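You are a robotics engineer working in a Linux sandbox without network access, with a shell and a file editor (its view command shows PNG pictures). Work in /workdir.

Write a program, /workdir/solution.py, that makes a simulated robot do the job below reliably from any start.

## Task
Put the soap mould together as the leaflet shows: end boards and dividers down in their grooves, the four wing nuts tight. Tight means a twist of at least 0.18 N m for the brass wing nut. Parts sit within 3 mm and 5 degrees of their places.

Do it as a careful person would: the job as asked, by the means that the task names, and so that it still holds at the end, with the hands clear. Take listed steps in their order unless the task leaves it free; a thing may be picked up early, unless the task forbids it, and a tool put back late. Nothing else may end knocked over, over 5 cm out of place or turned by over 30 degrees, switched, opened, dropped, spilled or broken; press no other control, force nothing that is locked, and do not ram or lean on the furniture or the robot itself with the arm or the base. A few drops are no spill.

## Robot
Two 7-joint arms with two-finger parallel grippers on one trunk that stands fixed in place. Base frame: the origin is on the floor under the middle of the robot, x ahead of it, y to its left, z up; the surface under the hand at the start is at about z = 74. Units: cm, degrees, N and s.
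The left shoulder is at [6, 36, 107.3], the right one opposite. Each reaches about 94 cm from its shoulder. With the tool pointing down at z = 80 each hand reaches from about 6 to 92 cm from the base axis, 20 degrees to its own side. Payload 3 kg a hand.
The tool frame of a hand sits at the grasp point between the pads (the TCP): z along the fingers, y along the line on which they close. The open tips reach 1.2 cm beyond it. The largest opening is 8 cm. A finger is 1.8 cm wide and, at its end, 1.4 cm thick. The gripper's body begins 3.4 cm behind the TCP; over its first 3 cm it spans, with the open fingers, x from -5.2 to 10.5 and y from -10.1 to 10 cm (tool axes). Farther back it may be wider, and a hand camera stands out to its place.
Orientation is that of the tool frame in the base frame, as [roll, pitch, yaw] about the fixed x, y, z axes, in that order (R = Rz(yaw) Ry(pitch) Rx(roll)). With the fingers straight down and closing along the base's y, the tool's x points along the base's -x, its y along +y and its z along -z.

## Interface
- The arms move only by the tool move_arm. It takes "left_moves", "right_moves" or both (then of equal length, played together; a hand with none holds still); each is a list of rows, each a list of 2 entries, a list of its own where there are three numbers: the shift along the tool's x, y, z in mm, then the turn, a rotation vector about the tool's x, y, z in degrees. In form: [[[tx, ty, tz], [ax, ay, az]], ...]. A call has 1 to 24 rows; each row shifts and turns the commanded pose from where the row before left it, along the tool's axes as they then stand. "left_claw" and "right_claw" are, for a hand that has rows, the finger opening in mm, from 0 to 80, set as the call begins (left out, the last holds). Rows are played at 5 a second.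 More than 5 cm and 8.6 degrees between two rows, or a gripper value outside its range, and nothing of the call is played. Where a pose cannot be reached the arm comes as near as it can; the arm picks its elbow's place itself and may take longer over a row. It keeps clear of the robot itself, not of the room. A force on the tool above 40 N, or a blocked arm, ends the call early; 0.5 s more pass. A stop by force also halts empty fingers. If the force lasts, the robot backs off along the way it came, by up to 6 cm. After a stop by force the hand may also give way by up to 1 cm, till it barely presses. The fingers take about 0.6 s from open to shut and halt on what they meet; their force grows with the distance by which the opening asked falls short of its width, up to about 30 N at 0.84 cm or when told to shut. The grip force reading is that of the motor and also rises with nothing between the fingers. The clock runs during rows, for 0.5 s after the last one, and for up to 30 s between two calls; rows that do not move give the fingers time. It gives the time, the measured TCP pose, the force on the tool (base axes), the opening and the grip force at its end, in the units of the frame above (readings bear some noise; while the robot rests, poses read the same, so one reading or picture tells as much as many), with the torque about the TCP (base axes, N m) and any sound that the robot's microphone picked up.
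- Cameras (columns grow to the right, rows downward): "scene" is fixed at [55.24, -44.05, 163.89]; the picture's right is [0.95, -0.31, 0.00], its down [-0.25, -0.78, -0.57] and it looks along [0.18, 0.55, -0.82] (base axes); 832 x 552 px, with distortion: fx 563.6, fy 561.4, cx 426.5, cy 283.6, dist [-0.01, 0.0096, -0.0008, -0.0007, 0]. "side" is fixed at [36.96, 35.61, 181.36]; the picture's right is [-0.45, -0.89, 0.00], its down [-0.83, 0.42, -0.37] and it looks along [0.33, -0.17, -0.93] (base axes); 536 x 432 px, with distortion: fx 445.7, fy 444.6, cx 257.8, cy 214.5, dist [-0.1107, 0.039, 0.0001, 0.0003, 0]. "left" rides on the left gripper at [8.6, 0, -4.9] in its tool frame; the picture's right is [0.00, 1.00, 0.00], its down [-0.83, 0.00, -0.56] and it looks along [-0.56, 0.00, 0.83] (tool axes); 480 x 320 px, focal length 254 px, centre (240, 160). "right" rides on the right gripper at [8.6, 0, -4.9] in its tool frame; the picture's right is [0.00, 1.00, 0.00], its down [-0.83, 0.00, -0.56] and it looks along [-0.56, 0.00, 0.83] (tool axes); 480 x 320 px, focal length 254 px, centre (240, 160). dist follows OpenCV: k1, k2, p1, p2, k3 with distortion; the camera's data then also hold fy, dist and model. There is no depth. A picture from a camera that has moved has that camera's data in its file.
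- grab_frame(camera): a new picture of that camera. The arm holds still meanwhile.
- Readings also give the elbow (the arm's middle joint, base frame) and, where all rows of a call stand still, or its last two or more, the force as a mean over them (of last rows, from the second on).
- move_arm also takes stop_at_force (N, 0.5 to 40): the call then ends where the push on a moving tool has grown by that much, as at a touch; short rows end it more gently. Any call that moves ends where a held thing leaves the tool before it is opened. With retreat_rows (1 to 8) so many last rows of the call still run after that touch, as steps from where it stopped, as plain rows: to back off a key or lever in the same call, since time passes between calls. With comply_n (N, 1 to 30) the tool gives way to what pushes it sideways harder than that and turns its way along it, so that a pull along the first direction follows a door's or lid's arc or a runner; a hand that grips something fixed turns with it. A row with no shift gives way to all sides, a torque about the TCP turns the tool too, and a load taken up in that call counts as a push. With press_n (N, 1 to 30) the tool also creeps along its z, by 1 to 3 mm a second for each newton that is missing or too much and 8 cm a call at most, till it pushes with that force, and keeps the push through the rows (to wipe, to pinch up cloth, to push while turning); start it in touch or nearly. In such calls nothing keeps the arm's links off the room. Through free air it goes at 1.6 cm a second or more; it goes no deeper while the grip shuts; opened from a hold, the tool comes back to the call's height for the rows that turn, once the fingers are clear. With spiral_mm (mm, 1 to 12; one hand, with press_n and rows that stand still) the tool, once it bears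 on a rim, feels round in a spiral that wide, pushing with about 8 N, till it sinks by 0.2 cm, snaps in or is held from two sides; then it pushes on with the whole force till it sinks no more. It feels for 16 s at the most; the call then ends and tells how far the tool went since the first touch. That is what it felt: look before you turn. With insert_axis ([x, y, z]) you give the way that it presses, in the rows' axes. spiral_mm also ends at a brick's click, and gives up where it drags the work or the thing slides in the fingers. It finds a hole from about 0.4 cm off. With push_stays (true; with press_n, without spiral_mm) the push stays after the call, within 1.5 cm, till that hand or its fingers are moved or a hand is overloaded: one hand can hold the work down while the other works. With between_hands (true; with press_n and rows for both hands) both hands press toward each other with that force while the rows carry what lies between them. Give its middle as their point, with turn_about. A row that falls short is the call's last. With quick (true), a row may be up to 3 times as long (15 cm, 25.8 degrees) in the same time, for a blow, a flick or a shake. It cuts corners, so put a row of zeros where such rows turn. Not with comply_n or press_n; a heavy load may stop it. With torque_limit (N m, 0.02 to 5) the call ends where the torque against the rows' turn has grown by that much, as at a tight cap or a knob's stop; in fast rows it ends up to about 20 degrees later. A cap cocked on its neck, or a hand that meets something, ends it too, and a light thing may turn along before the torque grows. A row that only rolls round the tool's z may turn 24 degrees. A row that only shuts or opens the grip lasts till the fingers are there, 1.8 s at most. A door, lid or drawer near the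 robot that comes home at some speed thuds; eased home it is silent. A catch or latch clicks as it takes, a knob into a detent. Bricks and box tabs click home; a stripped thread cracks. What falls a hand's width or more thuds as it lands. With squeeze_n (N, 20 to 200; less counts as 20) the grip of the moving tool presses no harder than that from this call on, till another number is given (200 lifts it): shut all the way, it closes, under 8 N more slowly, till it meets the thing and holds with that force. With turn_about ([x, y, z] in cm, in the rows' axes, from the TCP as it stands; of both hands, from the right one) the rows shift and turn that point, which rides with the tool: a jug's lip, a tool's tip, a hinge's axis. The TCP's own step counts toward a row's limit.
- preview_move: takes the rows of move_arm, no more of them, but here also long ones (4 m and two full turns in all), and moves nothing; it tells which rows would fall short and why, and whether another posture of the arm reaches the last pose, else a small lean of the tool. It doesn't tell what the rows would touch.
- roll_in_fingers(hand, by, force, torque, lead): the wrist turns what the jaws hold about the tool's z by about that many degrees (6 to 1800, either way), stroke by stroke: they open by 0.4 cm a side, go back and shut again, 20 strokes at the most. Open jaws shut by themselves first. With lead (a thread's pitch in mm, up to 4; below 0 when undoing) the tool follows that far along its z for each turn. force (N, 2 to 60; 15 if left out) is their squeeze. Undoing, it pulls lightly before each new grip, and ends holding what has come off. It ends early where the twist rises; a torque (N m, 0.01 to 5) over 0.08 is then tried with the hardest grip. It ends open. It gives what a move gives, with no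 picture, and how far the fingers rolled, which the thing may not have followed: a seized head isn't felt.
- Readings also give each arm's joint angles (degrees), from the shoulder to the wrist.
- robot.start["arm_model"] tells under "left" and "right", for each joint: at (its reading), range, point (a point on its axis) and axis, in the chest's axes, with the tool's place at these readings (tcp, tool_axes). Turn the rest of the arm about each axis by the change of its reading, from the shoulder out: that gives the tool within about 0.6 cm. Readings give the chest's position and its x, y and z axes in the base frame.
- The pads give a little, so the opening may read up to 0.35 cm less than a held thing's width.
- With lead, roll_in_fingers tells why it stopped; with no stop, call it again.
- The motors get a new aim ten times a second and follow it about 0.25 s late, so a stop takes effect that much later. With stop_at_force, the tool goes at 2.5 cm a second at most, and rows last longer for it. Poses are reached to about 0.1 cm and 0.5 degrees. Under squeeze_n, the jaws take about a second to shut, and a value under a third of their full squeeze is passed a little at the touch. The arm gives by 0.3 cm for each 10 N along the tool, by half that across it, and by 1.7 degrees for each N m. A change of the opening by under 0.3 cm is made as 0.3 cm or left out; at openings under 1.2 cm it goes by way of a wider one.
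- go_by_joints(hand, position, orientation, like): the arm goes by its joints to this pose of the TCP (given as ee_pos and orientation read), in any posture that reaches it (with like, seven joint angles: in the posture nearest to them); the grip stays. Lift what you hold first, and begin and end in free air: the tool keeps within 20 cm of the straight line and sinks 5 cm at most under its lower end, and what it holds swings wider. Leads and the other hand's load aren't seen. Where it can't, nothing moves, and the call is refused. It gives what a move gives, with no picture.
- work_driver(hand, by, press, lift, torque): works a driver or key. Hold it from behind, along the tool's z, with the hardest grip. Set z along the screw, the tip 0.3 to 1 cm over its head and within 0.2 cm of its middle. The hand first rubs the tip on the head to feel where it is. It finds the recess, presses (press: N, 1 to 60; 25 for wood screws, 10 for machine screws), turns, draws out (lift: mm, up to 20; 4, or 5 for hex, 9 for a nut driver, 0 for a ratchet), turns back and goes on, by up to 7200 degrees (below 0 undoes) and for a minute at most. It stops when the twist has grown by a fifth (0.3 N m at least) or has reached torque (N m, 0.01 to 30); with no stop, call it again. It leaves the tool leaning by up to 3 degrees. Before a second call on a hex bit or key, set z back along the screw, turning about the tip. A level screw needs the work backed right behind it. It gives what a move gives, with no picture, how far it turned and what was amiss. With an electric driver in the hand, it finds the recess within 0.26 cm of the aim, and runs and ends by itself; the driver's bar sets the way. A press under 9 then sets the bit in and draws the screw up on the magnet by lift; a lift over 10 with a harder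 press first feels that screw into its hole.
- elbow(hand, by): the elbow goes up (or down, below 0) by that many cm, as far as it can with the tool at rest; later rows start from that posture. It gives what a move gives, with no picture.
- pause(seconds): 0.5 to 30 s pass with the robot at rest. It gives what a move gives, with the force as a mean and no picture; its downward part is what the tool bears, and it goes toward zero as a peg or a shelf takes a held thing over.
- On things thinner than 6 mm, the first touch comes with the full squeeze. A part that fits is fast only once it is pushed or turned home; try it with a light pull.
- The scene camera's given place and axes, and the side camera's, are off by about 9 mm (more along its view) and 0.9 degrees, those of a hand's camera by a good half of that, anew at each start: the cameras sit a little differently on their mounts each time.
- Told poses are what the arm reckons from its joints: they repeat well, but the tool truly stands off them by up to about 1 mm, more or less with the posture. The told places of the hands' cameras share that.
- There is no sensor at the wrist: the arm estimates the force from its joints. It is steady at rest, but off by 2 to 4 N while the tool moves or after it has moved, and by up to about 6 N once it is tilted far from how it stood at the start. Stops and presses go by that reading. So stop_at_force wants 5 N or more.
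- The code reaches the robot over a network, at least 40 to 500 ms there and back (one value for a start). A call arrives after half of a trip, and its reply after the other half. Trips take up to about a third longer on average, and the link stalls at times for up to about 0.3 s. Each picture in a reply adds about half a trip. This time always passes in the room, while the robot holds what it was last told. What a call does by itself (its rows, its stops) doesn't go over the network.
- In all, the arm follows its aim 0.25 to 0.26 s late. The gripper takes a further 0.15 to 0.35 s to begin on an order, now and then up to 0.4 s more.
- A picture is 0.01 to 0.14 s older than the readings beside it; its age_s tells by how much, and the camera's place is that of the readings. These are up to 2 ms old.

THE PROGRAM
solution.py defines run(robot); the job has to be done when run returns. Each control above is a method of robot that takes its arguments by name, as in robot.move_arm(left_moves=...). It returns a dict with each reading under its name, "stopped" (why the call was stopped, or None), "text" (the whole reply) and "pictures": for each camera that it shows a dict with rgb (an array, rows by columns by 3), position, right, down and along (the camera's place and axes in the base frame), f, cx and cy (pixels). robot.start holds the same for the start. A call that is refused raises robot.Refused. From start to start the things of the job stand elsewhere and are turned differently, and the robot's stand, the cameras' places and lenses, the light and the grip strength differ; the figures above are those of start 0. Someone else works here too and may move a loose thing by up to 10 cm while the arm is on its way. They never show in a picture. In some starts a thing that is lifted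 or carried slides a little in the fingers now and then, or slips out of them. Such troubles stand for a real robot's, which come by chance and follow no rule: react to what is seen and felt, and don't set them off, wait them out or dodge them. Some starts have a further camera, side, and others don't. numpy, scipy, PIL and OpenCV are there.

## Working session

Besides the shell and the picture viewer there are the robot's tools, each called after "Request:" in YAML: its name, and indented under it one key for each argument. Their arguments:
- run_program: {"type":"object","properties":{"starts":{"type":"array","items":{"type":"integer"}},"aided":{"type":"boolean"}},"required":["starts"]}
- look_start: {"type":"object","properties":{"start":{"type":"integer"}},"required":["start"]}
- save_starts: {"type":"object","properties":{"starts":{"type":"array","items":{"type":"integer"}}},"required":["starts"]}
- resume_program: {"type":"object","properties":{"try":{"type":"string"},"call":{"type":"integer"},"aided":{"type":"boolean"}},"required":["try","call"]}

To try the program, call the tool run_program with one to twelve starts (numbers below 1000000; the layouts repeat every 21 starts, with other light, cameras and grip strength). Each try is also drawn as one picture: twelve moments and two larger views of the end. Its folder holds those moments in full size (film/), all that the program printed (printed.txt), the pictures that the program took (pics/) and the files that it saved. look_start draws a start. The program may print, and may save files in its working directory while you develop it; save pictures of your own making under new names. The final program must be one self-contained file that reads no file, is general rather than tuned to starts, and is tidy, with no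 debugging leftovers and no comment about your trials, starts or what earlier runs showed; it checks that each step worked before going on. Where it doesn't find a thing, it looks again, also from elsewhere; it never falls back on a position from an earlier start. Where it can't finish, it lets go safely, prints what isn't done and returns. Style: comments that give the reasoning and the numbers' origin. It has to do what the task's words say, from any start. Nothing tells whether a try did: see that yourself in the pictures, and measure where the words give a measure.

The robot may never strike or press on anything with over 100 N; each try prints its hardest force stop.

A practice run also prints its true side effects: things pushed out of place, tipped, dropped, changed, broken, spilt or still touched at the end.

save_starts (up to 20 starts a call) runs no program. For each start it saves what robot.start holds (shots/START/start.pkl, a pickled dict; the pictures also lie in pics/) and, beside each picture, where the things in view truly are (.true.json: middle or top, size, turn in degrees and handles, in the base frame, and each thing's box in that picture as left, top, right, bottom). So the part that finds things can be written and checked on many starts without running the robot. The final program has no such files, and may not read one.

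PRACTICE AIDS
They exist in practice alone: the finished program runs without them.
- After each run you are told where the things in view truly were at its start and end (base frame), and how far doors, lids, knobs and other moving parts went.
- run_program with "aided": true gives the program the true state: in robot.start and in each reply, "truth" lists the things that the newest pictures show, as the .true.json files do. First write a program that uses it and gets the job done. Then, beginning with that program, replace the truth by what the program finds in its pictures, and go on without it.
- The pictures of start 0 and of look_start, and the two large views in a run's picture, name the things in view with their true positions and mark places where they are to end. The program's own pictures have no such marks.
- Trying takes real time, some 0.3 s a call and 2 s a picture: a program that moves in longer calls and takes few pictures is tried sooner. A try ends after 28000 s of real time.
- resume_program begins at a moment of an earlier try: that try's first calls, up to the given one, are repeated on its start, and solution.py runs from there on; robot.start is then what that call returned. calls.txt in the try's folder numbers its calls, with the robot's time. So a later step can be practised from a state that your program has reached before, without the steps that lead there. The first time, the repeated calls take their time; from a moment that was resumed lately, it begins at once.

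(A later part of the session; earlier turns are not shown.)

```bash
cd /workdir; cat src/i_job.py
```

```text
# ---------------------------------------------------------------- the job
# x, y, z, yaw and tilt of the views. They differ in place, height and yaw, as the calibration needs.
SURVEY = {
    'left': [(60, 14, 108, 0, 8), (64, 36, 110, 0, 8), (60, 58, 108, 0, 8), (70, 50, 104, -90, 15),
             (68, 34, 102, -160, 20), (66, 26, 92, -160, 10), (66, 26, 92, -45, 0), (68, 24, 92, 70, 0),
             (68, 24, 103, 70, 10)],
    'right': [(62, -38, 108, 0, 8), (62, -14, 108, 0, 8), (68, -30, 104, 90, 15), (68, -14, 102, 170, 20),
              (66, -10, 92, 170, 10), (66, -10, 92, 60, 0), (68, -14, 92, -55, 0), (68, -16, 103, -55, 10)],
}
TILTS = (0, 5, -5, 10, -10, 15, 20, 25, 30, 35, 40)


def top_grips(shape):
    """Grips on the top of a standing part, the least leaning first."""
    # An end board is held high so that the fingers' links pass the divider next to it.
    depth, yaw, width, play = {SIDE: (0.7, 0, SIDE_SIZE[1], 0.6), END: (0.2, 90, END_SIZE[0], 0.35),
                               DIVIDER: (0.6, 90, DIVIDER_SIZE[0], 0.6), NUT: (0.25, 90, NUT_SPAN, 0.5)}[shape]
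    return [Grip(Pose([0, 0, shape.high[2] - depth], down(yaw + flip, tilt)), width, play)
            for tilt in TILTS for flip in (0, 180)]


# A lying nut is stood up by turning it about its wing tips. So near the table the hand can lean from
# 34 degrees toward its camera to 56 away from it. That leaves 24 of the nut's 114 degrees, and
# from up to 35 it tips onto its face by itself.
NUT_PICK_TILT, NUT_PLACE_TILT = -34.0, 56.0


def lying_grip(nut, yaw, tilt):
    """A grip on a nut that lies like this: across its wing tips at yaw 90 or 270, else on its middle."""
    if yaw % 180 == 90:
        return Grip(nut.inverse() @ skimming(nut(WING_TIP), down(nut.yaw + yaw, tilt)), NUT_SPAN, 0.5)
    # The pads may land on the wings or pass between them, so the width is not known.
    tool = skimming(nut([0, 0, 1.0]), down(nut.yaw + yaw, tilt))
    return Grip(nut.inverse() @ tool, 2.0, 1.3 if yaw % 180 else 0.85, spread=1.9)


def side_grips(pose):
    """Grips near the middle of a side that lies or stands like this, from its top or from a flank."""
    _, width, height = SIDE_SIZE
    faces = (0, height, width), (90, width, height), (270, width, height)
    # At greater tilts the hand's body would meet the side.
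    grips = [Grip(Pose(SIDE.middle, turn([roll, 0, 0])) @ Pose([x, 0, size / 2 - depth], down(flip, tilt)), across)
             for depth in (0.7, 0.0) for x in (0, 2.5, -2.5, 5, -5) for tilt in (0, 30, 20, -20) for flip in (0, 180)
             for roll, size, across in faces]
    return [grip for grip in grips if np.linalg.norm((pose @ grip.pose).tool_lean) < 72]


def board_grips(board):
    """Grips on a board that lies or leans anyhow: on its faces, or on two of its edges."""
    shape, pose = board.shape, board.pose
    thickness, _, height = shape.high - shape.low
    # Its whole width would leave the fingers no play, so across it only a divider's tab is held.
    # Between the pads that tab reads 3 mm narrower than other things of its width.
    spans = [(0, thickness)] + [(1, TAB_WIDTH - 0.3)] * (shape is DIVIDER) + [(2, height)]
    grips = []
    for tilt, (axis, width), side in itertools.product((0, -20, 20, -30, 30, 40, 50), spans, (1, -1)):
        closing = side * pose.R[:, axis]
        if abs(closing[2]) > 0.7:
            continue
        ahead = unit(closing[2] * closing - UP)
        R = np.c_[np.cross(closing, ahead), closing, ahead] @ turn([0, tilt, 0])
        if axis == 0:
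            # The TCP goes 6 mm past the first edge that it meets, on a line through the middle or beside it.
            starts = [board.middle + R @ [beside, 0, -9] for beside in (0, 1.2, -1.2, 2.4, -2.4)]
            tools = [Pose(start + (cast(start, R.T[2:], [(shape, pose)])[0][0] + 0.6) * R[:, 2], R) for start in starts]
        elif axis == 2 or R[:, 2] @ pose.R[:, 2] < 0.1:
            point = board.middle if axis == 2 else pose([0, 0, height - TAB_HEIGHT / 2])
            # The fingers go down past it if there is room, else to just over what it lies on.
            levels = {max(TABLE, point[2] - thickness / 2 - below) for below in (0.7, 0.0, -0.1)}
            tools = [skimming(point, R, level) for level in sorted(levels)]
        else:
            tools = []
        grips += [Grip(pose.inverse() @ tool, width, 0.7) for tool in tools]
    return grips


class Job(Hands):
    def __init__(self, robot):
        super().__init__(robot)
        self.tight = set()

    def survey(self, aside):
        """Finds all parts from the views of both hands, taken that much farther to the left."""
        views = []
        for arm in self.arms[::-1]:
            self.use(arm)
            own = []
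            for x, y, z, yaw, tilt in SURVEY[arm.name]:
                arm.travel(Pose([x, y + aside, max(z, self.bench.skyline + 6)], down(yaw, tilt)), claw=8.0)
                own.append(arm.look())
            if not arm.camera.seated and arm.camera.calibrate(own) < 100:
                raise Failed(f'the {arm.name} camera could not be calibrated')
            views += own
        self.bench.find_all(views)
        self.tight &= set(self.bench.seated(NUT))

    def finish(self):
        """Looks and works in turn, till a look finds nothing left to do or ten rounds bring no gain."""
        idle, best = 0, 0
        while idle < 10:
            try:
                # What was missed may show from elsewhere.
                self.survey((0, 5, -5)[idle % 3])
                if not self.left_to_do():
                    break
                self.work()
            except (Failed, self.left.robot.Refused) as reason:
                print(f'Looking again: {reason}.')
                self.let_go()
            done = sum(thing.seat is not None for thing in self.bench.things) + len(self.tight)
            idle, best = (0, done) if done > best else (idle + 1, best)
        for arm in self.arms:
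            arm.park()
        print(f'Not done: {self.left_to_do()}.' if self.left_to_do() else 'The mould is together.')

    def left_to_do(self):
        counts = {f'{shape.name}(s) not in place': PARTS[shape] - len(self.bench.seated(shape))
                  for shape in (SIDE, END, DIVIDER)}
        counts['wing nut(s) not tight'] = PARTS[NUT] - len(self.tight)
        return ', '.join(f'{count} {what}' for what, count in counts.items() if count)

    def work(self):
        """The leaflet's steps in their order."""
        self.mount_sides()
        self.insert_boards(END)
        self.insert_boards(DIVIDER)
        self.fit_nuts()

    def need(self, shape):
        loose = self.bench.loose(shape)
        if not loose:
            raise Failed(f'a {shape.name} was not found')
        return loose

    # ------------------------------------------------------------ the base
    def bring_base_near(self, shape):
        """Slides the base till the hands reach the places for these parts; True if anything was moved.

        The sides stand on the left, the boards on the right, and the nuts lie mostly on the left.
        """
        bench = self.bench
        sides = [(self.left, side_seat(k).p) for k in (0, 1)]
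        boards = [(self.right, board_seat(k).p) for k in (0, 5)]
        studs = [(self.left, stud) for stud in STUDS]
        task = {SIDE: sides + boards, NUT: studs}.get(shape, boards)
        for moves in range(9):
            route = BaseRoute(bench, self.arms)
            # The first side makes a firm handle to steer by, so its seat alone has to be reached.
            handle = bool(bench.seated(SIDE))
            if not handle:
                task = [max(sides, key=lambda pair: spare_reach(bench.state, [pair]))]
            if spare_reach(bench.state, task) > (0.0 if handle else 1.0):
                return moves > 0
            wishes = [(200, lambda states: spare_reach(states, task)), (60, lambda states: spare_reach(states, studs))]
            self.move_base(*(handle and route.steered(wishes) or self.plan_drag(route, task)))
        raise Failed('the base could not be brought within reach')

    def move_base(self, arm, grip, states):
        """Follows a route, unless a nut has to be put aside first; True if it did."""
        if self.clear_way(states):
            return False
        if not self.slide(arm, self.bench.mould(), grip, [standing(*state) for state in states]):
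            self.find_mould(arm)
        return True

    def make_room(self, thing, grips):
        """Slides the mould out of the way of a hand that is to take a thing; returns its route."""
        bench = self.bench
        relief = Relief(bench, bench.mould() + [thing])
        for strained, grip, arm in itertools.product((False, True), grips, self.arms):
            pose = thing.pose @ grip.pose
            if self.can_come_down(arm, relief, [pose], grip.opening, strained)[0]:
                joints, _ = arm.kinematics.solve([pose])
                points = np.r_[pose(hand_points(grip.opening)), arm.kinematics.forearm(joints)[0]]
                for _ in range(5):
                    route = BaseRoute(bench, self.arms)
                    plan = route.steered([(200, lambda states: route.spare_room(states, points))])
                    if not plan or route.spare_room(plan[2][-1], points) < 0:
                        break
                    if self.move_base(*plan):
                        return plan[2]
        raise Failed(f'no hand can take the {thing.shape.name}')

    def plan_drag(self, route, task):
        relief, sides = Relief(self.bench, [self.bench.base]), self.bench.seated(SIDE)
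        for stud, states in route.dragged(task):
            grips = [Grip(Pose(stud - 0.6 * UP, down(yaw, tilt)), 2 * STUD_RADIUS, 0.7)
                     for tilt in (0, 15, 30) for yaw in range(0, 360, 30) if int(stud[1] > 0) not in sides]
            for grip, arm in itertools.product(grips, self.arms):
                poses = [standing(*state) @ grip.pose for state in states[::4]]
                if self.can_come_down(arm, relief, poses, grip.opening).all():
                    return arm, grip, states
        raise Failed('no hand can move the base')

    def clear_way(self, states):
        """Puts aside a nut that the base would run into or end beside; False if no hand can take such a nut."""
        for nut in self.bench.loose(NUT):
            distances = base_distance(states, nut.middle)
            if (distances.min() < 3.0 or distances[-1] < 6.0) and self.move_nut(nut, states):
                return True
        return False

    def find_mould(self, arm):
        """Looks for the mould from higher up, with or without a load in the hand."""
        views, middle = [], self.bench.base.pose.p
        for swing in (-40, 0, 40):
            bearing = heading(middle - arm.kinematics.shoulder)
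            # With the TCP 4 cm short of it, the camera has the mould in its picture ahead of the fingers.
            place = middle + turn([0, 0, bearing + swing]) @ [-4, 0, 0]
            place = np.clip(place, [self.bench.front + 7, -40, 0], [70, 40, 0])
            arm.travel(Pose(place + 97 * UP, turn([0, 0, bearing + swing - arm.aim.tool_yaw]) @ arm.aim.R))
            views.append(arm.look())
        self.bench.follow_mould(views, arm.name)

    def over_mould(self, arm, seat):
        """Carries the load to a pose in the base's frame, following the mould if someone has moved it."""
        for _ in range(3):
            goal = self.bench.base.pose @ seat @ arm.load.pose.inverse()
            if not arm.kinematics.reaches(goal):
                raise Failed('the mould is out of reach')
            arm.travel(goal)
            if self.sees(arm, self.bench.mould()):
                return
            self.find_mould(arm)
        raise Failed('the mould keeps moving')

    # ------------------------------------------------------------ sides and boards
    def mount_sides(self):
        bench = self.bench
        for _ in range(16):
            if len(bench.seated(SIDE)) == 2:
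                return
            # One that has fallen over, or on to something, is first stood on the table again.
            fallen = [side for side in bench.loose(SIDE) if side.pose.lean > 6 or side.pose.p[2] > TABLE + 1]
            if fallen:
                self.right_side(fallen[0])
                continue
            self.bring_base_near(SIDE)
            # The nearer seat is filled first, and the side nearer to the base is taken first.
            free = sorted({0, 1} - set(bench.seated(SIDE)),
                          key=lambda k: -spare_reach(bench.state, [(self.left, side_seat(k).p)]))
            loose = sorted(self.need(SIDE), key=lambda side: base_distance(bench.state, side.middle))
            plans = {(side, k): self.choose(side, top_grips(SIDE), [bench.base.pose @ side_seat(k)], self.arms)
                     for side in loose for k in free}

            def lean(pair):
                return plans[pair][1].lean if plans[pair] else 99
            # Which side goes where decides how far the hand has to lean.
            pairings = [list(zip(sides, free)) for sides in itertools.permutations(loose)]
            side, k = min(min(pairings, key=lambda pairs: sum(map(lean, pairs))), key=lean)
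            if not plans[side, k]:
                self.fetch_side(side, top_grips(SIDE))
                continue
            arm, grip, _ = plans[side, k]
            self.take(arm, side, grip)
            self.insert(arm, k, side_seat(k), STUD_TOP - FLOOR, lambda view: bench.base.pose @ side_seat(k))
        raise Failed('the sides are not both on')

    def right_side(self, side):
        """Takes a fallen side one step nearer to standing upright on the table."""
        bench, grips, relief = self.bench, side_grips(side.pose), Relief(self.bench, [side])
        places = [place for hand in self.arms for place in self.spots(side, hand, 300)]
        places.sort(key=lambda place: np.linalg.norm(place.p - side.middle))
        upright = [place.raised(TABLE) for place in places]
        upright = [goal for goal in upright if relief.at(relief.room, goal(SIDE.points)).min() > 2
                   and bench.inside(goal(SIDE.points)).min() > 2]
        arm = self.carry(side, [grip for grip in grips if grip.lean < 35], upright) or self.up_end(side, places[:900])
        if arm:
            # Which face has the grooves may only show now.
            view, turned = arm.look(), Thing(SIDE, side.pose @ HALF_TURN)
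            others = [thing for thing in bench.scene() if thing is not side]
            side.pose = max(side, turned, key=lambda guess: fit([guess], [view], others)).pose
            self.relook(arm, [side], view=view)
        elif not self.clear_way(np.array([[*side.middle[:2], side.pose.yaw]])):
            self.fetch_side(side, grips)

    def up_end(self, side, places):
        """Near the table a hand cannot roll a side about its length. On its end, the fingers can go round it."""
        relief, ways = Relief(self.bench, [side]), []
< truncated lines 282-319 >
...n.
            fallen = [board for board in bench.loose(END) + bench.loose(DIVIDER)
                      if board.pose.lean > 6 and (board.shape is shape or board.middle[2] > FLOOR)]
            boards = [max(fallen, key=lambda board: board.middle[2])] if fallen else self.need(shape)
            if not (boards[0].shape is shape and self.insert_board(boards) or self.move_board(boards[0])):
                self.make_room(boards[0], board_grips(boards[0]))
        raise Failed(f'the {shape.name}s are not all in')

    def insert_board(self, boards):
        """Takes one of these like boards straight to its grooves; False if no hand can."""
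        bench, shape = self.bench, boards[0].shape
        seats = [(k, board_seat(k) @ way) for k in range(6) if BOARDS[k] is shape and k not in bench.seated(shape)
                 for way in (Pose(), HALF_TURN)]
        grips, short = top_grips(shape), 0.0
        if boards[0].pose.lean > 6:
            # The hand then leans so far that it has to let go with the board only 2 cm in its grooves.
            grips = sorted((grip for grip in board_grips(boards[0]) if grip.lean < 65), key=lambda grip: grip.lean)
            short = 3.2
        goals = [bench.base.pose @ seat.raised(short) for _, seat in seats]
        plans = [(plan, board) for board in boards if (plan := self.choose(board, grips, goals, self.arms[::-1]))]
        if plans:
            # The board that needs most lean has the first choice of grooves.
            (arm, grip, goal), board = max(plans, key=lambda pair: pair[0][1].lean)
            k, seat = seats[goals.index(goal)]
            self.take(arm, board, grip)
            self.insert(arm, k, seat, SIDE_SIZE[2],
                        lambda view: self.between_grooves(arm, view, k) @ Pose(R=seat.R), short)
        return bool(plans)

    def move_board(self, board):
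        """Sets a board on the bare table, better placed for the next grip; False if no hand can."""
        grips = board_grips(board)
        places = [place for hand in self.arms[::-1] for place in self.spots(board, hand, 30)]
        # An end board is stood upright, or first on its short edge. A divider is too thin to stand safely.
        edges = [0] + [90, -90] * bool(abs(board.pose.R[2, 1]) < 0.95) if board.shape is END else []
        ways = [(turn([angle, 0, 0]), 0.0) for angle in edges]
        # Else it is turned round and let go of as it lies, from as low as the hand can go.
        for R, drop in ways + [(turn([0, 0, 150]) @ board.pose.R, drop) for drop in (1.0, 5.0)]:
            rest = resting(board.shape, np.zeros(2), R)
            for grip in grips:
                tool = rest @ grip.pose
                short = max(0.0, TABLE + 0.03 - tool(hand_points(grip.opening))[:, 2].min())
                if short <= drop and np.linalg.norm(tool.tool_lean) < 72:
                    if self.carry(board, [grip], [place @ rest.raised(short) for place in places]):
                        return True
        return False

    def between_grooves(self, arm, view, k):
        """Where a board belongs, from its two grooves as they stand: the sides have play on the studs."""
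        ends = []
        for seat, side in sorted(self.bench.seated(SIDE).items()):
            fit([side], [view], self.bench.scene(arm.name), (0.05, 0.05, 0.0, 0.0, 0.0, 0.15), (0.2, 0.15))
            ends.append(side.pose([GROOVE_X[k] * (1, -1)[seat], 0, 0]))
        return Pose(np.mean(ends, 0), turn([0, 0, heading(ends[1] - ends[0]) - 90]))

    def insert(self, arm, k, seat, depth, place, short=0.0):
        """Slides the load down its studs or grooves, which are `depth` long, and lets go `short` of their end."""
        bench, thing = self.bench, arm.load
        self.over_mould(arm, seat.raised(depth + 2.2))

        def over_seat(view):
            self.relook(arm, bench.mould(), view=view)
            return place(view).raised(depth + 0.3)
        # The holes and grooves take it from 1.5 mm off; if it catches, it is felt in with a wobble.
        for wobble in (0.0, 0.2, 0.3, 0.2, 0.35):
            self.line_up(arm, over_seat)
            top = arm.aim
            if self.enter(arm, wobble):
                bottom = arm.aim.at_height(top.p[2] - depth - 0.45 + short)
                arm.move(bottom, step=0.4, settle=1, stop_at_force=10)
                if arm.pose.distance(bottom) < 0.8:
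                    break
            arm.move(top.raised(0.4), step=0.4)
        else:
            raise Failed(f'the {thing.shape.name} did not go in')
        self.release(arm)
        # Let go of, it slides the rest of the way by its weight.
        thing.pose = place(arm.look())
        self.relook(arm, [thing], SEATED)
        # One picture tells the height to 3 mm only; the last survey measures it from all sides.
        if not bench.sits(thing, k, 0.6):
            raise Failed(f'the {thing.shape.name} is not right down')
        thing.seat = k

    def enter(self, arm, wobble):
        """Lowers the load from 3 mm over its studs or grooves to 6 mm below that; True if both its ends followed."""
        shape, top = arm.load.shape, arm.aim
        ends = np.array([shape.low, shape.high]) * [1, 1, 0]
        before = (arm.pose @ arm.load.pose)(ends)
        # If it catches, the arm gives: 3 mm too far make 6 N. The ends circle and swing at different paces.
        poses = line(top, top.raised(-0.4), 0.15)
        for t in np.linspace(0, 1, 24) if wobble else ():
            size = wobble * min(1, 5 * t, 10 * (1 - t))
            swing = np.degrees(size / shape.high.max()) * np.sin(2 * np.pi * 2.2 * t)
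            shift = turn([0, 0, 360 * 3.2 * t]) @ [size, 0, -0.4 - 0.25 * t]
            poses.append(Pose(top.p + shift, turn([0, 0, swing]) @ top.R))
        arm.play(poses + line(poses[-1], top.raised(-0.9), 0.15) + [top.raised(-0.9)])
        view = arm.look()
        self.check_load(arm, view)
        sunk = (before - (view.tool @ arm.load.pose)(ends))[:, 2]
        print('    sunk', sunk)  # DEV
        return sunk.min() > 0.58

    # ------------------------------------------------------------ nuts
    def spots(self, thing, arm, count, route=None):
        """Poses at so many bare places that this arm reaches with ease, off the base's route; the best first."""
        bench = self.bench
        xy = bench.fine.xy[::10, ::10].reshape(-1, 2)
        relief, radius = Relief(bench, [thing]), arm.kinematics.radius(xy)
        route = np.array([bench.state]) if route is None else route
        distance = base_distance(route[:, None], xy).min(0)
        bare = (relief.at(relief.room, xy) > 5) & (bench.inside(xy) > 7) & (distance > 6)
        able = bare & (radius > 52) & (radius < 75)
        # The hand's body reaches 11 cm to either side, so nearer to the mould it may have no room.
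        best = xy[able][np.argsort(np.maximum(distance, 120 - 9 * distance)[able])]
        return [Pose.flat(x, y, 0, yaw) for x, y in best[:count] for yaw in range(0, 360, 30)]

    def move_nut(self, nut, route=None):
        """Takes a nut one step nearer to standing where a hand can take it from above; False if no hand can."""
        for hand in self.arms:
            places = self.spots(nut, hand, 150, route)
            if nut.pose.lean < 20:
                arm = self.carry(nut, top_grips(NUT), [place.raised(TABLE) for place in places])
            else:
                arm = places and (self.stand_nut(nut, places) or self.lay_nut(nut, places, hand))
            if arm:
                self.bench.things.remove(nut)
                self.bench.find_nuts([arm.look()])
                return True
        return False

    def stand_nut(self, nut, places):
        """Only pads that face the wing tips can stand it up."""
        turning = lying_grip(nut.pose, 90, NUT_PICK_TILT)
        tilt = min(NUT_PLACE_TILT, NUT_PICK_TILT + nut.pose.lean - 10)
        stood = resting(NUT, np.zeros(2), down(0, tilt) @ turning.pose.R.T)
        stood = stood.raised(max(0.1, TABLE + 0.05 - (stood @ turning.pose)(BODY)[:, 2].min()))
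        return self.carry(nut, [turning], [place @ stood for place in places])

    def lay_nut(self, nut, places, hand):
        """Lays a nut where that hand can stand it up, even if it lands a little turned."""
        relief, turning = Relief(self.bench, [nut]), lying_grip(nut.pose, 90, NUT_PICK_TILT)
        goals = [place @ nut.pose.shifted(nut.middle * [-1, -1, 0]) for place in places]
        goals = [goal for goal in goals if not goal.near(nut.pose, 3.0, 25.0)]
        for swing in (-15, 0, 15):
            turned = Pose(nut.middle, turn([0, 0, swing])) @ nut.pose.shifted(-nut.middle)
            grip = nut.pose.inverse() @ turned @ turning.pose
            able = self.can_come_down(hand, relief, [goal @ grip for goal in goals], turning.opening + 0.8)
            goals = list(itertools.compress(goals, able))
        grips = self.any_grips(nut)
        return self.carry(nut, grips, goals) or self.carry(nut, grips, goals, strained=True)

    def any_grips(self, nut):
        """All ways to take a nut, the surest first."""
        if nut.pose.lean < 20:
            return top_grips(NUT)
        ways = [(yaw + flip, tilt) for yaw in (90, 0, 20, -20, 45, -45, 70, -70)
                for tilt in (0, 10, -10, 20, -20, 30) for flip in (0, 180)]
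        # The hand gets farthest when it leans by 45 degrees straight away from its shoulder.
        ways += [(heading(nut.middle - arm.kinematics.shoulder) + 180 + yaw - nut.pose.yaw, tilt)
                 for tilt in (35, 40, 45, 50) for yaw in (0, 10, -10) for arm in self.arms]
        return [lying_grip(nut.pose, yaw, tilt) for yaw, tilt in ways]

    def fit_nuts(self):
        bench = self.bench
        for _ in range(40):
            if len(self.tight) == 4:
                return
            begun = set(bench.seated(NUT)) - self.tight
            # The nut that was moved last is seen through first.
            nuts = [] if begun else sorted(self.need(NUT)[::-1], key=lambda nut: nut.pose.lean > 20)
            ready = [(arm, nut, grip) for arm in self.arms for nut in nuts if nut.pose.lean < 20
                     for grip in top_grips(NUT)[:2]
                     if self.can_come_down(arm, Relief(bench, [nut]), [nut.pose @ grip.pose], grip.opening)[0]]
            if (begun or ready) and self.bring_base_near(NUT):
                continue
            if begun:
                self.screw_down(self.left, min(begun))
                continue
            # The left hand reaches all studs, so those nearest the right one are kept for last.
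            free = sorted({0, 1, 2, 3} - self.tight, key=lambda k: spare_reach(bench.state, [(self.right, STUDS[k])]))
            ready = [(plan, k) for plan in ready for k in free if spare_reach(bench.state, [(plan[0], STUDS[k])]) > 0]
            if ready:
                plan, k = ready[0]
                self.take(*plan)
                self.start_thread(plan[0], k)
            elif not any(self.move_nut(nut) for nut in nuts):
                self.move_nut(nuts[0], self.make_room(nuts[0], self.any_grips(nuts[0])))
        raise Failed('the wing nuts are not all on')

    def start_thread(self, arm, k):
        """Sets the held nut on its stud and turns it, pressing lightly, till the thread has it."""
        bench, nut = self.bench, arm.load

        def over_stud(height):
            stud = bench.base.pose(STUDS[k])
            return Pose.flat(*stud + height * UP, arm.first_yaw(stud) + (Pose(R=down(0)) @ nut.pose).yaw)

        def seen_over_stud(view):
            self.relook(arm, bench.mould(), view=view)
            return over_stud(0.3)
        for _ in range(3):
            self.over_mould(arm, bench.base.pose.inverse() @ over_stud(2.5))
            self.line_up(arm, seen_over_stud)
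            # The arm gives, so 3.5 mm too far press with about 7 N.
            arm.move(arm.aim.raised(-0.65), step=0.15, settle=1)
            before = arm.look().tool.p[2]
            arm.screw(bench.base.pose(STUDS[k]), 300, sink=300 / 360 * PITCH)
            tool = arm.look().tool
            print('    sank', before - tool.p[2])  # DEV
            # Five sixths of a turn draw it down by 1 mm.
            if before - tool.p[2] > 0.06:
                arm.move(arm.aim.at_height(tool.p[2]))
                self.release(arm)
                self.relook(arm, [nut], SEATED)
                if not bench.sits(nut, k):
                    raise Failed('the wing nut did not stay on its stud')
                nut.seat = k
                return
        raise Failed('the wing nut did not take the thread')

    def screw_down(self, arm, k):
        """Turns a nut half a turn at a time till it is tight.

        The pads close on its body, so that their edges bear on the wings: held by its
        wing tips it slides out at about 0.35 N m.
        """
        bench = self.bench
        nut = bench.seated(NUT)[k]

        def grip():
            first = arm.first_yaw(nut.pose.p)
            return Pose([*nut.pose.p[:2], RIM + 1.5], down(first - (first - nut.pose.yaw) % 180))
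        self.use(arm).travel(grip().raised(6), claw=NUT_SPAN + 1.2)
        self.relook(arm, bench.mould())
        self.relook(arm, [nut], SEATED)
        arm.travel(grip().raised(3))
        self.lower(arm, grip())
        arm.hold, twist = Grip(Pose(), NUT_SPAN), 0.0
        # The stud stands 7 mm over the rim, which makes 11 half turns.
        for _ in range(15):
            if not 0.2 < arm.grip(0, rows=5) < 1.9:
                raise Failed('the fingers missed the wing nut')
            slack = arm.torque[2]
            # While the hand turns, the reading wavers by 0.3 N m.
            free = arm.screw(arm.aim.p, min(180, arm.turn_left()), torque_limit=0.42)
            # A stop lets go of the twist. It is built up again, 0.1 N m a step, to a
            # safe margin over the 0.18 asked for; at 0.9 the mould would turn on the table.
            for _ in range(0 if free else 8):
                if arm.torque[2] - slack > 0.45 or arm.turn_left() < 0:
                    break
                arm.screw(arm.aim.p, 6)
            # What the reading loses as the fingers open is the twist that the nut bore.
            twist = arm.torque[2]
            arm.grip(NUT_SPAN + 1.2)
            twist -= arm.torque[2]
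            print('    twist', twist, free)  # DEV
            if not free and twist > 0.3:
                break
            # Under load the wings lag 15 degrees behind the pads.
            arm.roll(-15 * (not free) - 180 * (arm.turn_left() < 110))
        arm.hold = None
        arm.move(arm.aim.raised(7), step=2.0)
        nut.pose = Pose.flat(*nut.pose.p[:2], RIM, arm.aim.tool_yaw + 15)
        self.relook(arm, [nut], (0.2, 0.2, 0.3, 0.5, 0.5, 15.0))
        if twist <= 0.3 or nut.pose.p[2] > RIM + 0.3:
            raise Failed('the wing nut did not come tight')
        self.tight.add(k)


def run(robot):
    Job(robot).finish()
```

```bash
cd /workdir; sed -n 268,322p src/i_job.py
```

```text
                   and bench.inside(goal(SIDE.points)).min() > 2]
        arm = self.carry(side, [grip for grip in grips if grip.lean < 35], upright) or self.up_end(side, places[:900])
        if arm:
            # Which face has the grooves may only show now.
            view, turned = arm.look(), Thing(SIDE, side.pose @ HALF_TURN)
            others = [thing for thing in bench.scene() if thing is not side]
            side.pose = max(side, turned, key=lambda guess: fit([guess], [view], others)).pose
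            self.relook(arm, [side], view=view)
        elif not self.clear_way(np.array([[*side.middle[:2], side.pose.yaw]])):
            self.fetch_side(side, grips)

    def up_end(self, side, places):
        """Near the table a hand cannot roll a side about its length. On its end, the fingers can go round it."""
        relief, ways = Relief(self.bench, [side]), []
        for angle in 90, -90:
            rest = resting(SIDE, np.zeros(2), turn([0, angle, 0]))
            goals = [place @ rest for place in places]
            # The next grip has to be one on its top.
            tops = [grip for grip in side_grips(rest) if grip.lean < 35][:2]
            able = [self.can_grip(arm, relief, SIDE, goals, grip) for arm in self.arms for grip in tops]
            ways.append((rest, list(itertools.compress(goals, np.any(able, 0)))))
        for grip, (rest, goals) in itertools.product(side_grips(side.pose), ways):
            if np.linalg.norm((rest @ grip.pose).tool_lean) < 72 and (arm := self.carry(side, [grip], goals)):
                return arm
        return None

    def fetch_side(self, side, grips):
        """Slides a side nearer by one end, where no hand can lift it by its middle."""
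        bench, arm = self.bench, self.left
        relief, rim = Relief(bench, [side]), side.pose(SIDE.points)
        shifts = np.insert(np.r_[circle(0, 0, 10.0), circle(0, 0, 5.0)], 2, 0, axis=1)
        grips = [Grip(grip.pose.shifted([x - grip.pose.p[0], 0, 0]), grip.width)
                 for grip in grips for x in (0, 6, -6, 11, -11)]
        for shift in sorted(shifts, key=lambda shift: arm.kinematics.radius(side.pose.p + shift))[:9]:
            way = np.linspace(0, 1, 11)[:, None] * shift
            swept = rim + way[2:, None]
            if relief.at(relief.room, swept).min() > 0.3 and bench.inside(swept[-1]).min() > 0:
                poses = [side.pose.shifted(by) for by in way]
                for grip in grips:
                    if self.can_come_down(arm, relief, [pose @ grip.pose for pose in poses[::5]], grip.opening).all():
                        if not self.slide(arm, [side], grip, poses):
                            raise Failed('the side did not follow the hand')
                        return
        raise Failed('no hand can bring the side to its place')

    def insert_boards(self, shape):
        bench = self.bench
        for _ in range(16):
            if len(bench.seated(shape)) == PARTS[shape]:
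                return
            self.bring_base_near(shape)
            # A fallen board comes first; one that lies on the mould is in the way even before its turn.
            fallen = [board for board in bench.loose(END) + bench.loose(DIVIDER)
                      if board.pose.lean > 6 and (board.shape is shape or board.middle[2] > FLOOR)]
            boards = [max(fallen, key=lambda board: board.middle[2])] if fallen else self.need(shape)
```

```bash
cd /workdir; cat src/h_job.py
```

```text
# ---------------------------------------------------------------- handling
def between_pads(shape, pose):
    """The pose in the tool frame once the pads have centred a thing and turned it square to them."""
    axis = pose.R[:, np.abs(pose.R[1]).argmax()]
    pose = Pose(R=turn(np.degrees(np.cross(axis * np.sign(axis[1]), [0, 1, 0])))) @ pose
    return pose.shifted([0, -pose(shape.middle)[1], 0])


def resting(shape, xy, R, level=TABLE):
    """The pose, turned by R, at which a shape's middle is over xy and its lowest point at that level."""
    lowest = (np.concatenate(shape.corners) @ R[2]).min()
    return Pose(np.append(xy - (R @ shape.middle)[:2], level - lowest), R)


def skimming(point, R, level=TABLE):
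    """The tool's pose that has a low point between the pads, their lowest corner 0.8 mm over that level."""
    height = level + 0.08 - 1.25 * R[2, 2] + 0.9 * abs(R[2, 0])
    # The more the hand leans, the nearer the point has to be to that corner.
    x = -np.clip(1.2 * R[2, 0], -0.6, 0.6)
    return Pose(point - R @ [x, 0, (point[2] - height - x * R[2, 0]) / R[2, 2]], R)


def way_out(thing, tool):
    """A hand leaves a thing upward; a side that stands on its end, back along the fingers."""
    return -tool.R[:, 2] if thing.on_end else UP


class Grip:
    """The tool's pose in a thing's frame, and the thing's width between the pads."""

    def __init__(self, pose, width, play=0.6, spread=0.0):
        self.pose, self.width, self.spread = pose, width, spread
        # How far the fingers lean when the thing is upright.
        self.lean = np.linalg.norm(pose.tool_lean)
        # Under 1.2 cm the fingers go by way of a wider opening.
        self.opening = min(max(width + 2 * play, 1.4), 8.0)

    def holds(self, opening):
        """The pads give, so the opening reads up to 0.35 cm less than the width."""
        return max(self.width - 0.37 - self.spread, 0.1) < opening < self.width + 0.15 + self.spread


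class Hands:
    """Takes, carries and sets down things."""

    def __init__(self, robot):
        self.bench = Bench()
        self.arms = self.left, self.right = [Arm(robot, name, self.bench) for name in ('left', 'right')]
        self.unfinished = []  # the grips, as (arm, pose), that did not end with the thing set down

    def use(self, arm):
        """The arms work one at a time; the other waits beside the robot."""
        for other in self.arms:
            if other is not arm or arm.astray:
                other.park()
        return arm

    @staticmethod
    def can_come_down(arm, relief, poses, opening, strained=False):
        """For each pose, whether the arm reaches it and the hand has room on its way down to it."""
        able = relief.admits(poses, opening) if poses else np.zeros(0, bool)
        for rise in (0.0, 9.0):
            if able.any():
                q, stretch = arm.kinematics.solve([pose.raised(rise) for pose in itertools.compress(poses, able)])
                able[able] = arm.kinematics.within(q, stretch, strained) & relief.admits_arm(arm.kinematics.forearm(q))
        return able

    def can_grip(self, arm, relief, shape, poses, grip, strained=False):
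        """For each of these poses of a part, whether the arm can take or leave it there by this grip."""
        tools = [pose @ grip.pose for pose in poses]
        able = self.can_come_down(arm, relief, tools, grip.opening, strained)
        # To a side on its end the hand comes from over its top, 6 cm off.
        for rise in (0, 12) if poses and Thing(shape, poses[0]).on_end else ():
            beside = [tool.shifted(rise * UP - 6 * tool.R[:, 2]) for tool in itertools.compress(tools, able)]
            able[able] = self.can_come_down(arm, relief, beside, grip.opening)
        return able

    def choose(self, thing, grips, goals, arms, strained=False):
        """The first grip, with an arm and a goal, that serves both to take the thing and to put it there.

        One that has gone wrong in that very place comes last, and is given up after the second time.
        """
        def failures(grip, arm):
            return sum(other is arm and pose.near(thing.pose @ grip.pose, 1.0, 12.0) for other, pose in self.unfinished)
        relief = Relief(self.bench, [thing])
        for grip, arm in sorted(itertools.product(grips, arms), key=lambda pair: failures(*pair)):
            if failures(grip, arm) < 2 and self.can_grip(arm, relief, thing.shape, [thing.pose], grip, strained)[0]:
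                for first in range(0, len(goals), 200):
                    able = self.can_grip(arm, relief, thing.shape, goals[first:first + 200], grip)
                    if able.any():
                        return arm, grip, goals[first + able.argmax()]
        return None

    def sees(self, arm, things, freedom=STANDING, view=None):
        """Fits things to a new picture; someone may have moved them since they were last seen."""
        poses = [thing.pose for thing in things]
        share = fit(things, [view or arm.look()], self.bench.scene(arm.name), freedom, SEARCHING[1:])
        if share > (STILL_THERE if things[0].pose.near(poses[0], 0.4, 3.0) else FOUND):
            return True
        for thing, pose in zip(things, poses):
            thing.pose = pose
        return False

    def relook(self, arm, things, freedom=STANDING, view=None):
        if not self.sees(arm, things, freedom, view):
            raise Failed(f'the {things[0].shape.name} is not where it was')

    def lower(self, arm, goal, within=0.3):
        """Straight to a pose that should be free, feeling for what may be in the way."""
        arm.move(goal, step=0.5, settle=1, stop_at_force=10)
        if arm.pose.distance(goal) > within:
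            raise Failed(f'the {arm.name} hand met something at {np.round(arm.pose.p, 1)}')

    def close_on(self, arm, things, grip):
        """Grips the first of some things that stand together."""
        thing = things[0]
        goal = thing.pose @ grip.pose
        out = way_out(thing, goal)
        # From 6 cm off the camera sees the thing ahead of the fingers.
        self.use(arm).travel(goal.shifted(6 * out), claw=grip.opening)
        view = arm.look()
        if thing.racked:
            self.relook(arm, self.bench.rack(), view=view)
        self.relook(arm, things, view=view)
        goal = thing.pose @ grip.pose
        self.unfinished.append((arm, goal))
        # The last stretch runs along the pads, for a board that leans.
        closing = goal.R[:, 1]
        arm.move(goal.shifted(4 * unit(out - out @ closing * closing)))
        self.lower(arm, goal)
        arm.hold = grip
        # A finger that passes between a nut's wings is pushed up; in small steps the arm has time to give.
        for opening in (2.2, 1.8, 1.4) if grip.spread else ():
            arm.grip(opening, rows=2)
        if not grip.holds(arm.grip(0, rows=6)) or arm.stopped:
            raise Failed(f'the fingers missed the {thing.shape.name}')

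    def take(self, arm, thing, grip):
        self.close_on(arm, [thing], grip)
        view = arm.look()
        held = view.tool.inverse() @ thing.pose
        arm.load, arm.origin = thing, thing.pose
        thing.pose = arm.gripped = held if grip.spread else between_pads(thing.shape, held)
        thing.holder, thing.racked = arm.name, False
        arm.sighted = self.sight(arm, view, arm.gripped)
        # A board that has fallen into the mould may be jammed in a groove; a stiff pull would lift the side too.
        if arm.origin.lean > 6 and arm.origin(thing.shape.middle)[2] > FLOOR:
            if not arm.move(arm.aim.raised(4.8), step=0.2, comply_n=2):
                raise Failed(f'the {thing.shape.name} did not come free')
            arm.aim = arm.look().tool

    def sight(self, arm, view, guess):
        """The load's pose in the tool frame as one picture gives it; it is free to slide and pivot on the pads."""
        thing = Thing(arm.load.shape, guess)
        thing.holder = arm.name
        scene = [other for other in self.bench.scene(arm.name) if other is not arm.load]
        fit([thing], [view], scene, (0.4, 0.03, 0.4, 0.3, 3.0, 0.3), (0.6, 0.3, 0.15, 0.15))
        return thing.pose

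    def release(self, arm):
        """Lets go and backs off till the camera sees the thing."""
        thing = arm.load
        thing.pose = arm.look().tool @ thing.pose
        thing.holder = arm.load = None
        self.unfinished.pop()
        arm.grip(arm.hold.opening)
        arm.hold = None
        arm.move(arm.aim.shifted(7 * way_out(thing, arm.aim)), step=2.0)

    def check_load(self, arm, view):
        """Makes sure that the load is still there, and measures how it lies in the fingers."""
        thing = arm.load
        if not arm.hold.holds(arm.opening):
            raise Failed(f'the {thing.shape.name} slipped out of the fingers')
        sighted = self.sight(arm, view, arm.sighted)
        change = sighted @ arm.sighted.inverse()
        corners = arm.gripped(np.concatenate(thing.shape.corners))
        print('    slid', thing.shape.name, np.abs(change(corners) - corners).max(0), change.p, turn_vector(change.R))  # DEV
        # A picture tells this well only for a wide part; a board held by its faces shows just an edge.
        wide = thing.shape is SIDE or thing.shape is not NUT and abs(arm.gripped.R[1, 1]) > 0.9
        if wide and np.abs(change(corners) - corners).max() > 0.15:
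            arm.gripped, arm.sighted = change @ arm.gripped, sighted
        thing.pose = arm.gripped
        fit([thing], [view], self.bench.scene(arm.name), (0.01, 0.03, 0.01, 0.3, 0.05, 0.3))

    def put_down(self, arm, goal):
        """Sets the load on the table."""
        tool = goal @ arm.hold.pose
        arm.travel(tool.raised(2))
        self.check_load(arm, arm.look())
        if arm.load.shape is SIDE:
            # On its end it topples from 5 degrees of lean, so it is set right and pressed down lightly.
            tool = (goal @ arm.load.pose.inverse()).raised(-0.15)
            arm.move(tool.raised(2))
        # It may hang a little lower in the fingers than it was taken.
        self.lower(arm, tool, within=1.0)
        self.release(arm)

    def carry(self, thing, grips, goals, strained=False):
        """Moves a thing to the first of these places on the table that it can get to; returns the arm, if any."""
        plan = self.choose(thing, grips, goals, self.arms if thing.shape in (NUT, SIDE) else self.arms[::-1], strained)
        if plan:
            self.take(plan[0], thing, plan[1])
            self.put_down(plan[0], plan[2])
        return plan and plan[0]

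    def slide(self, arm, things, grip, poses):
        """Leads the first of some things along the table through these poses; True if they are then seen."""
        self.close_on(arm, things, grip)
        # The route holds only if no one has moved them meanwhile.
        first = poses[0]
        if things[0].pose.near(first, 1.0, 4.0):
            for k in range(1, len(poses), 8):
                arrived = arm.play([pose @ grip.pose for pose in poses[k:k + 8]])
                led = arm.pose @ grip.pose.inverse()
                place_together(things, Pose([*led.p[:2], first.p[2]], turn([0, 0, led.yaw - first.yaw]) @ first.R))
                if not (arrived and self.sees(arm, things) and things[0].pose.near(led, 1.5, 6.0)):
                    break
        arm.grip(grip.opening)
        arm.hold = None
        arm.move(arm.aim.raised(8), step=2.5)
        return self.sees(arm, things)

    def let_go(self):
        """After a mishap: what is still held goes back where it came from, and the hands rise clear."""
        for arm in self.arms:
            arm.aim = arm.look().tool
            if arm.load and arm.hold.holds(arm.opening):
                goal = arm.origin @ arm.load.pose.inverse()
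                try:
                    arm.travel(goal.raised(2.5))
                    arm.move(goal, step=0.3, settle=1, stop_at_force=8)
                except Failed as reason:
                    print(f'Letting go here: {reason}.')
            if arm.load:
                arm.load.holder, arm.load.pose, arm.load = None, arm.origin, None
            if arm.hold:
                arm.grip(arm.hold.opening)
                arm.hold = None
            if arm.aim.p[2] < self.bench.skyline + 8:
                arm.move(arm.aim.at_height(self.bench.skyline + 9), step=1.5)

    def line_up(self, arm, place):
        """Brings the load to the pose that `place` gives for each new picture."""
        for _ in range(4):
            view = arm.look()
            self.check_load(arm, view)
            want = place(view) @ arm.load.pose.inverse()
            corners = np.concatenate(arm.load.solids())
            error = np.abs(want(corners) - view.tool(corners)).max(0)
            print('    line_up', error)  # DEV
            # The arm's own friction leaves about 0.5 mm.
            if (error < [0.07, 0.07, 0.12]).all():
                break
            arm.move(want @ view.tool.inverse() @ arm.aim, settle=1)
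```

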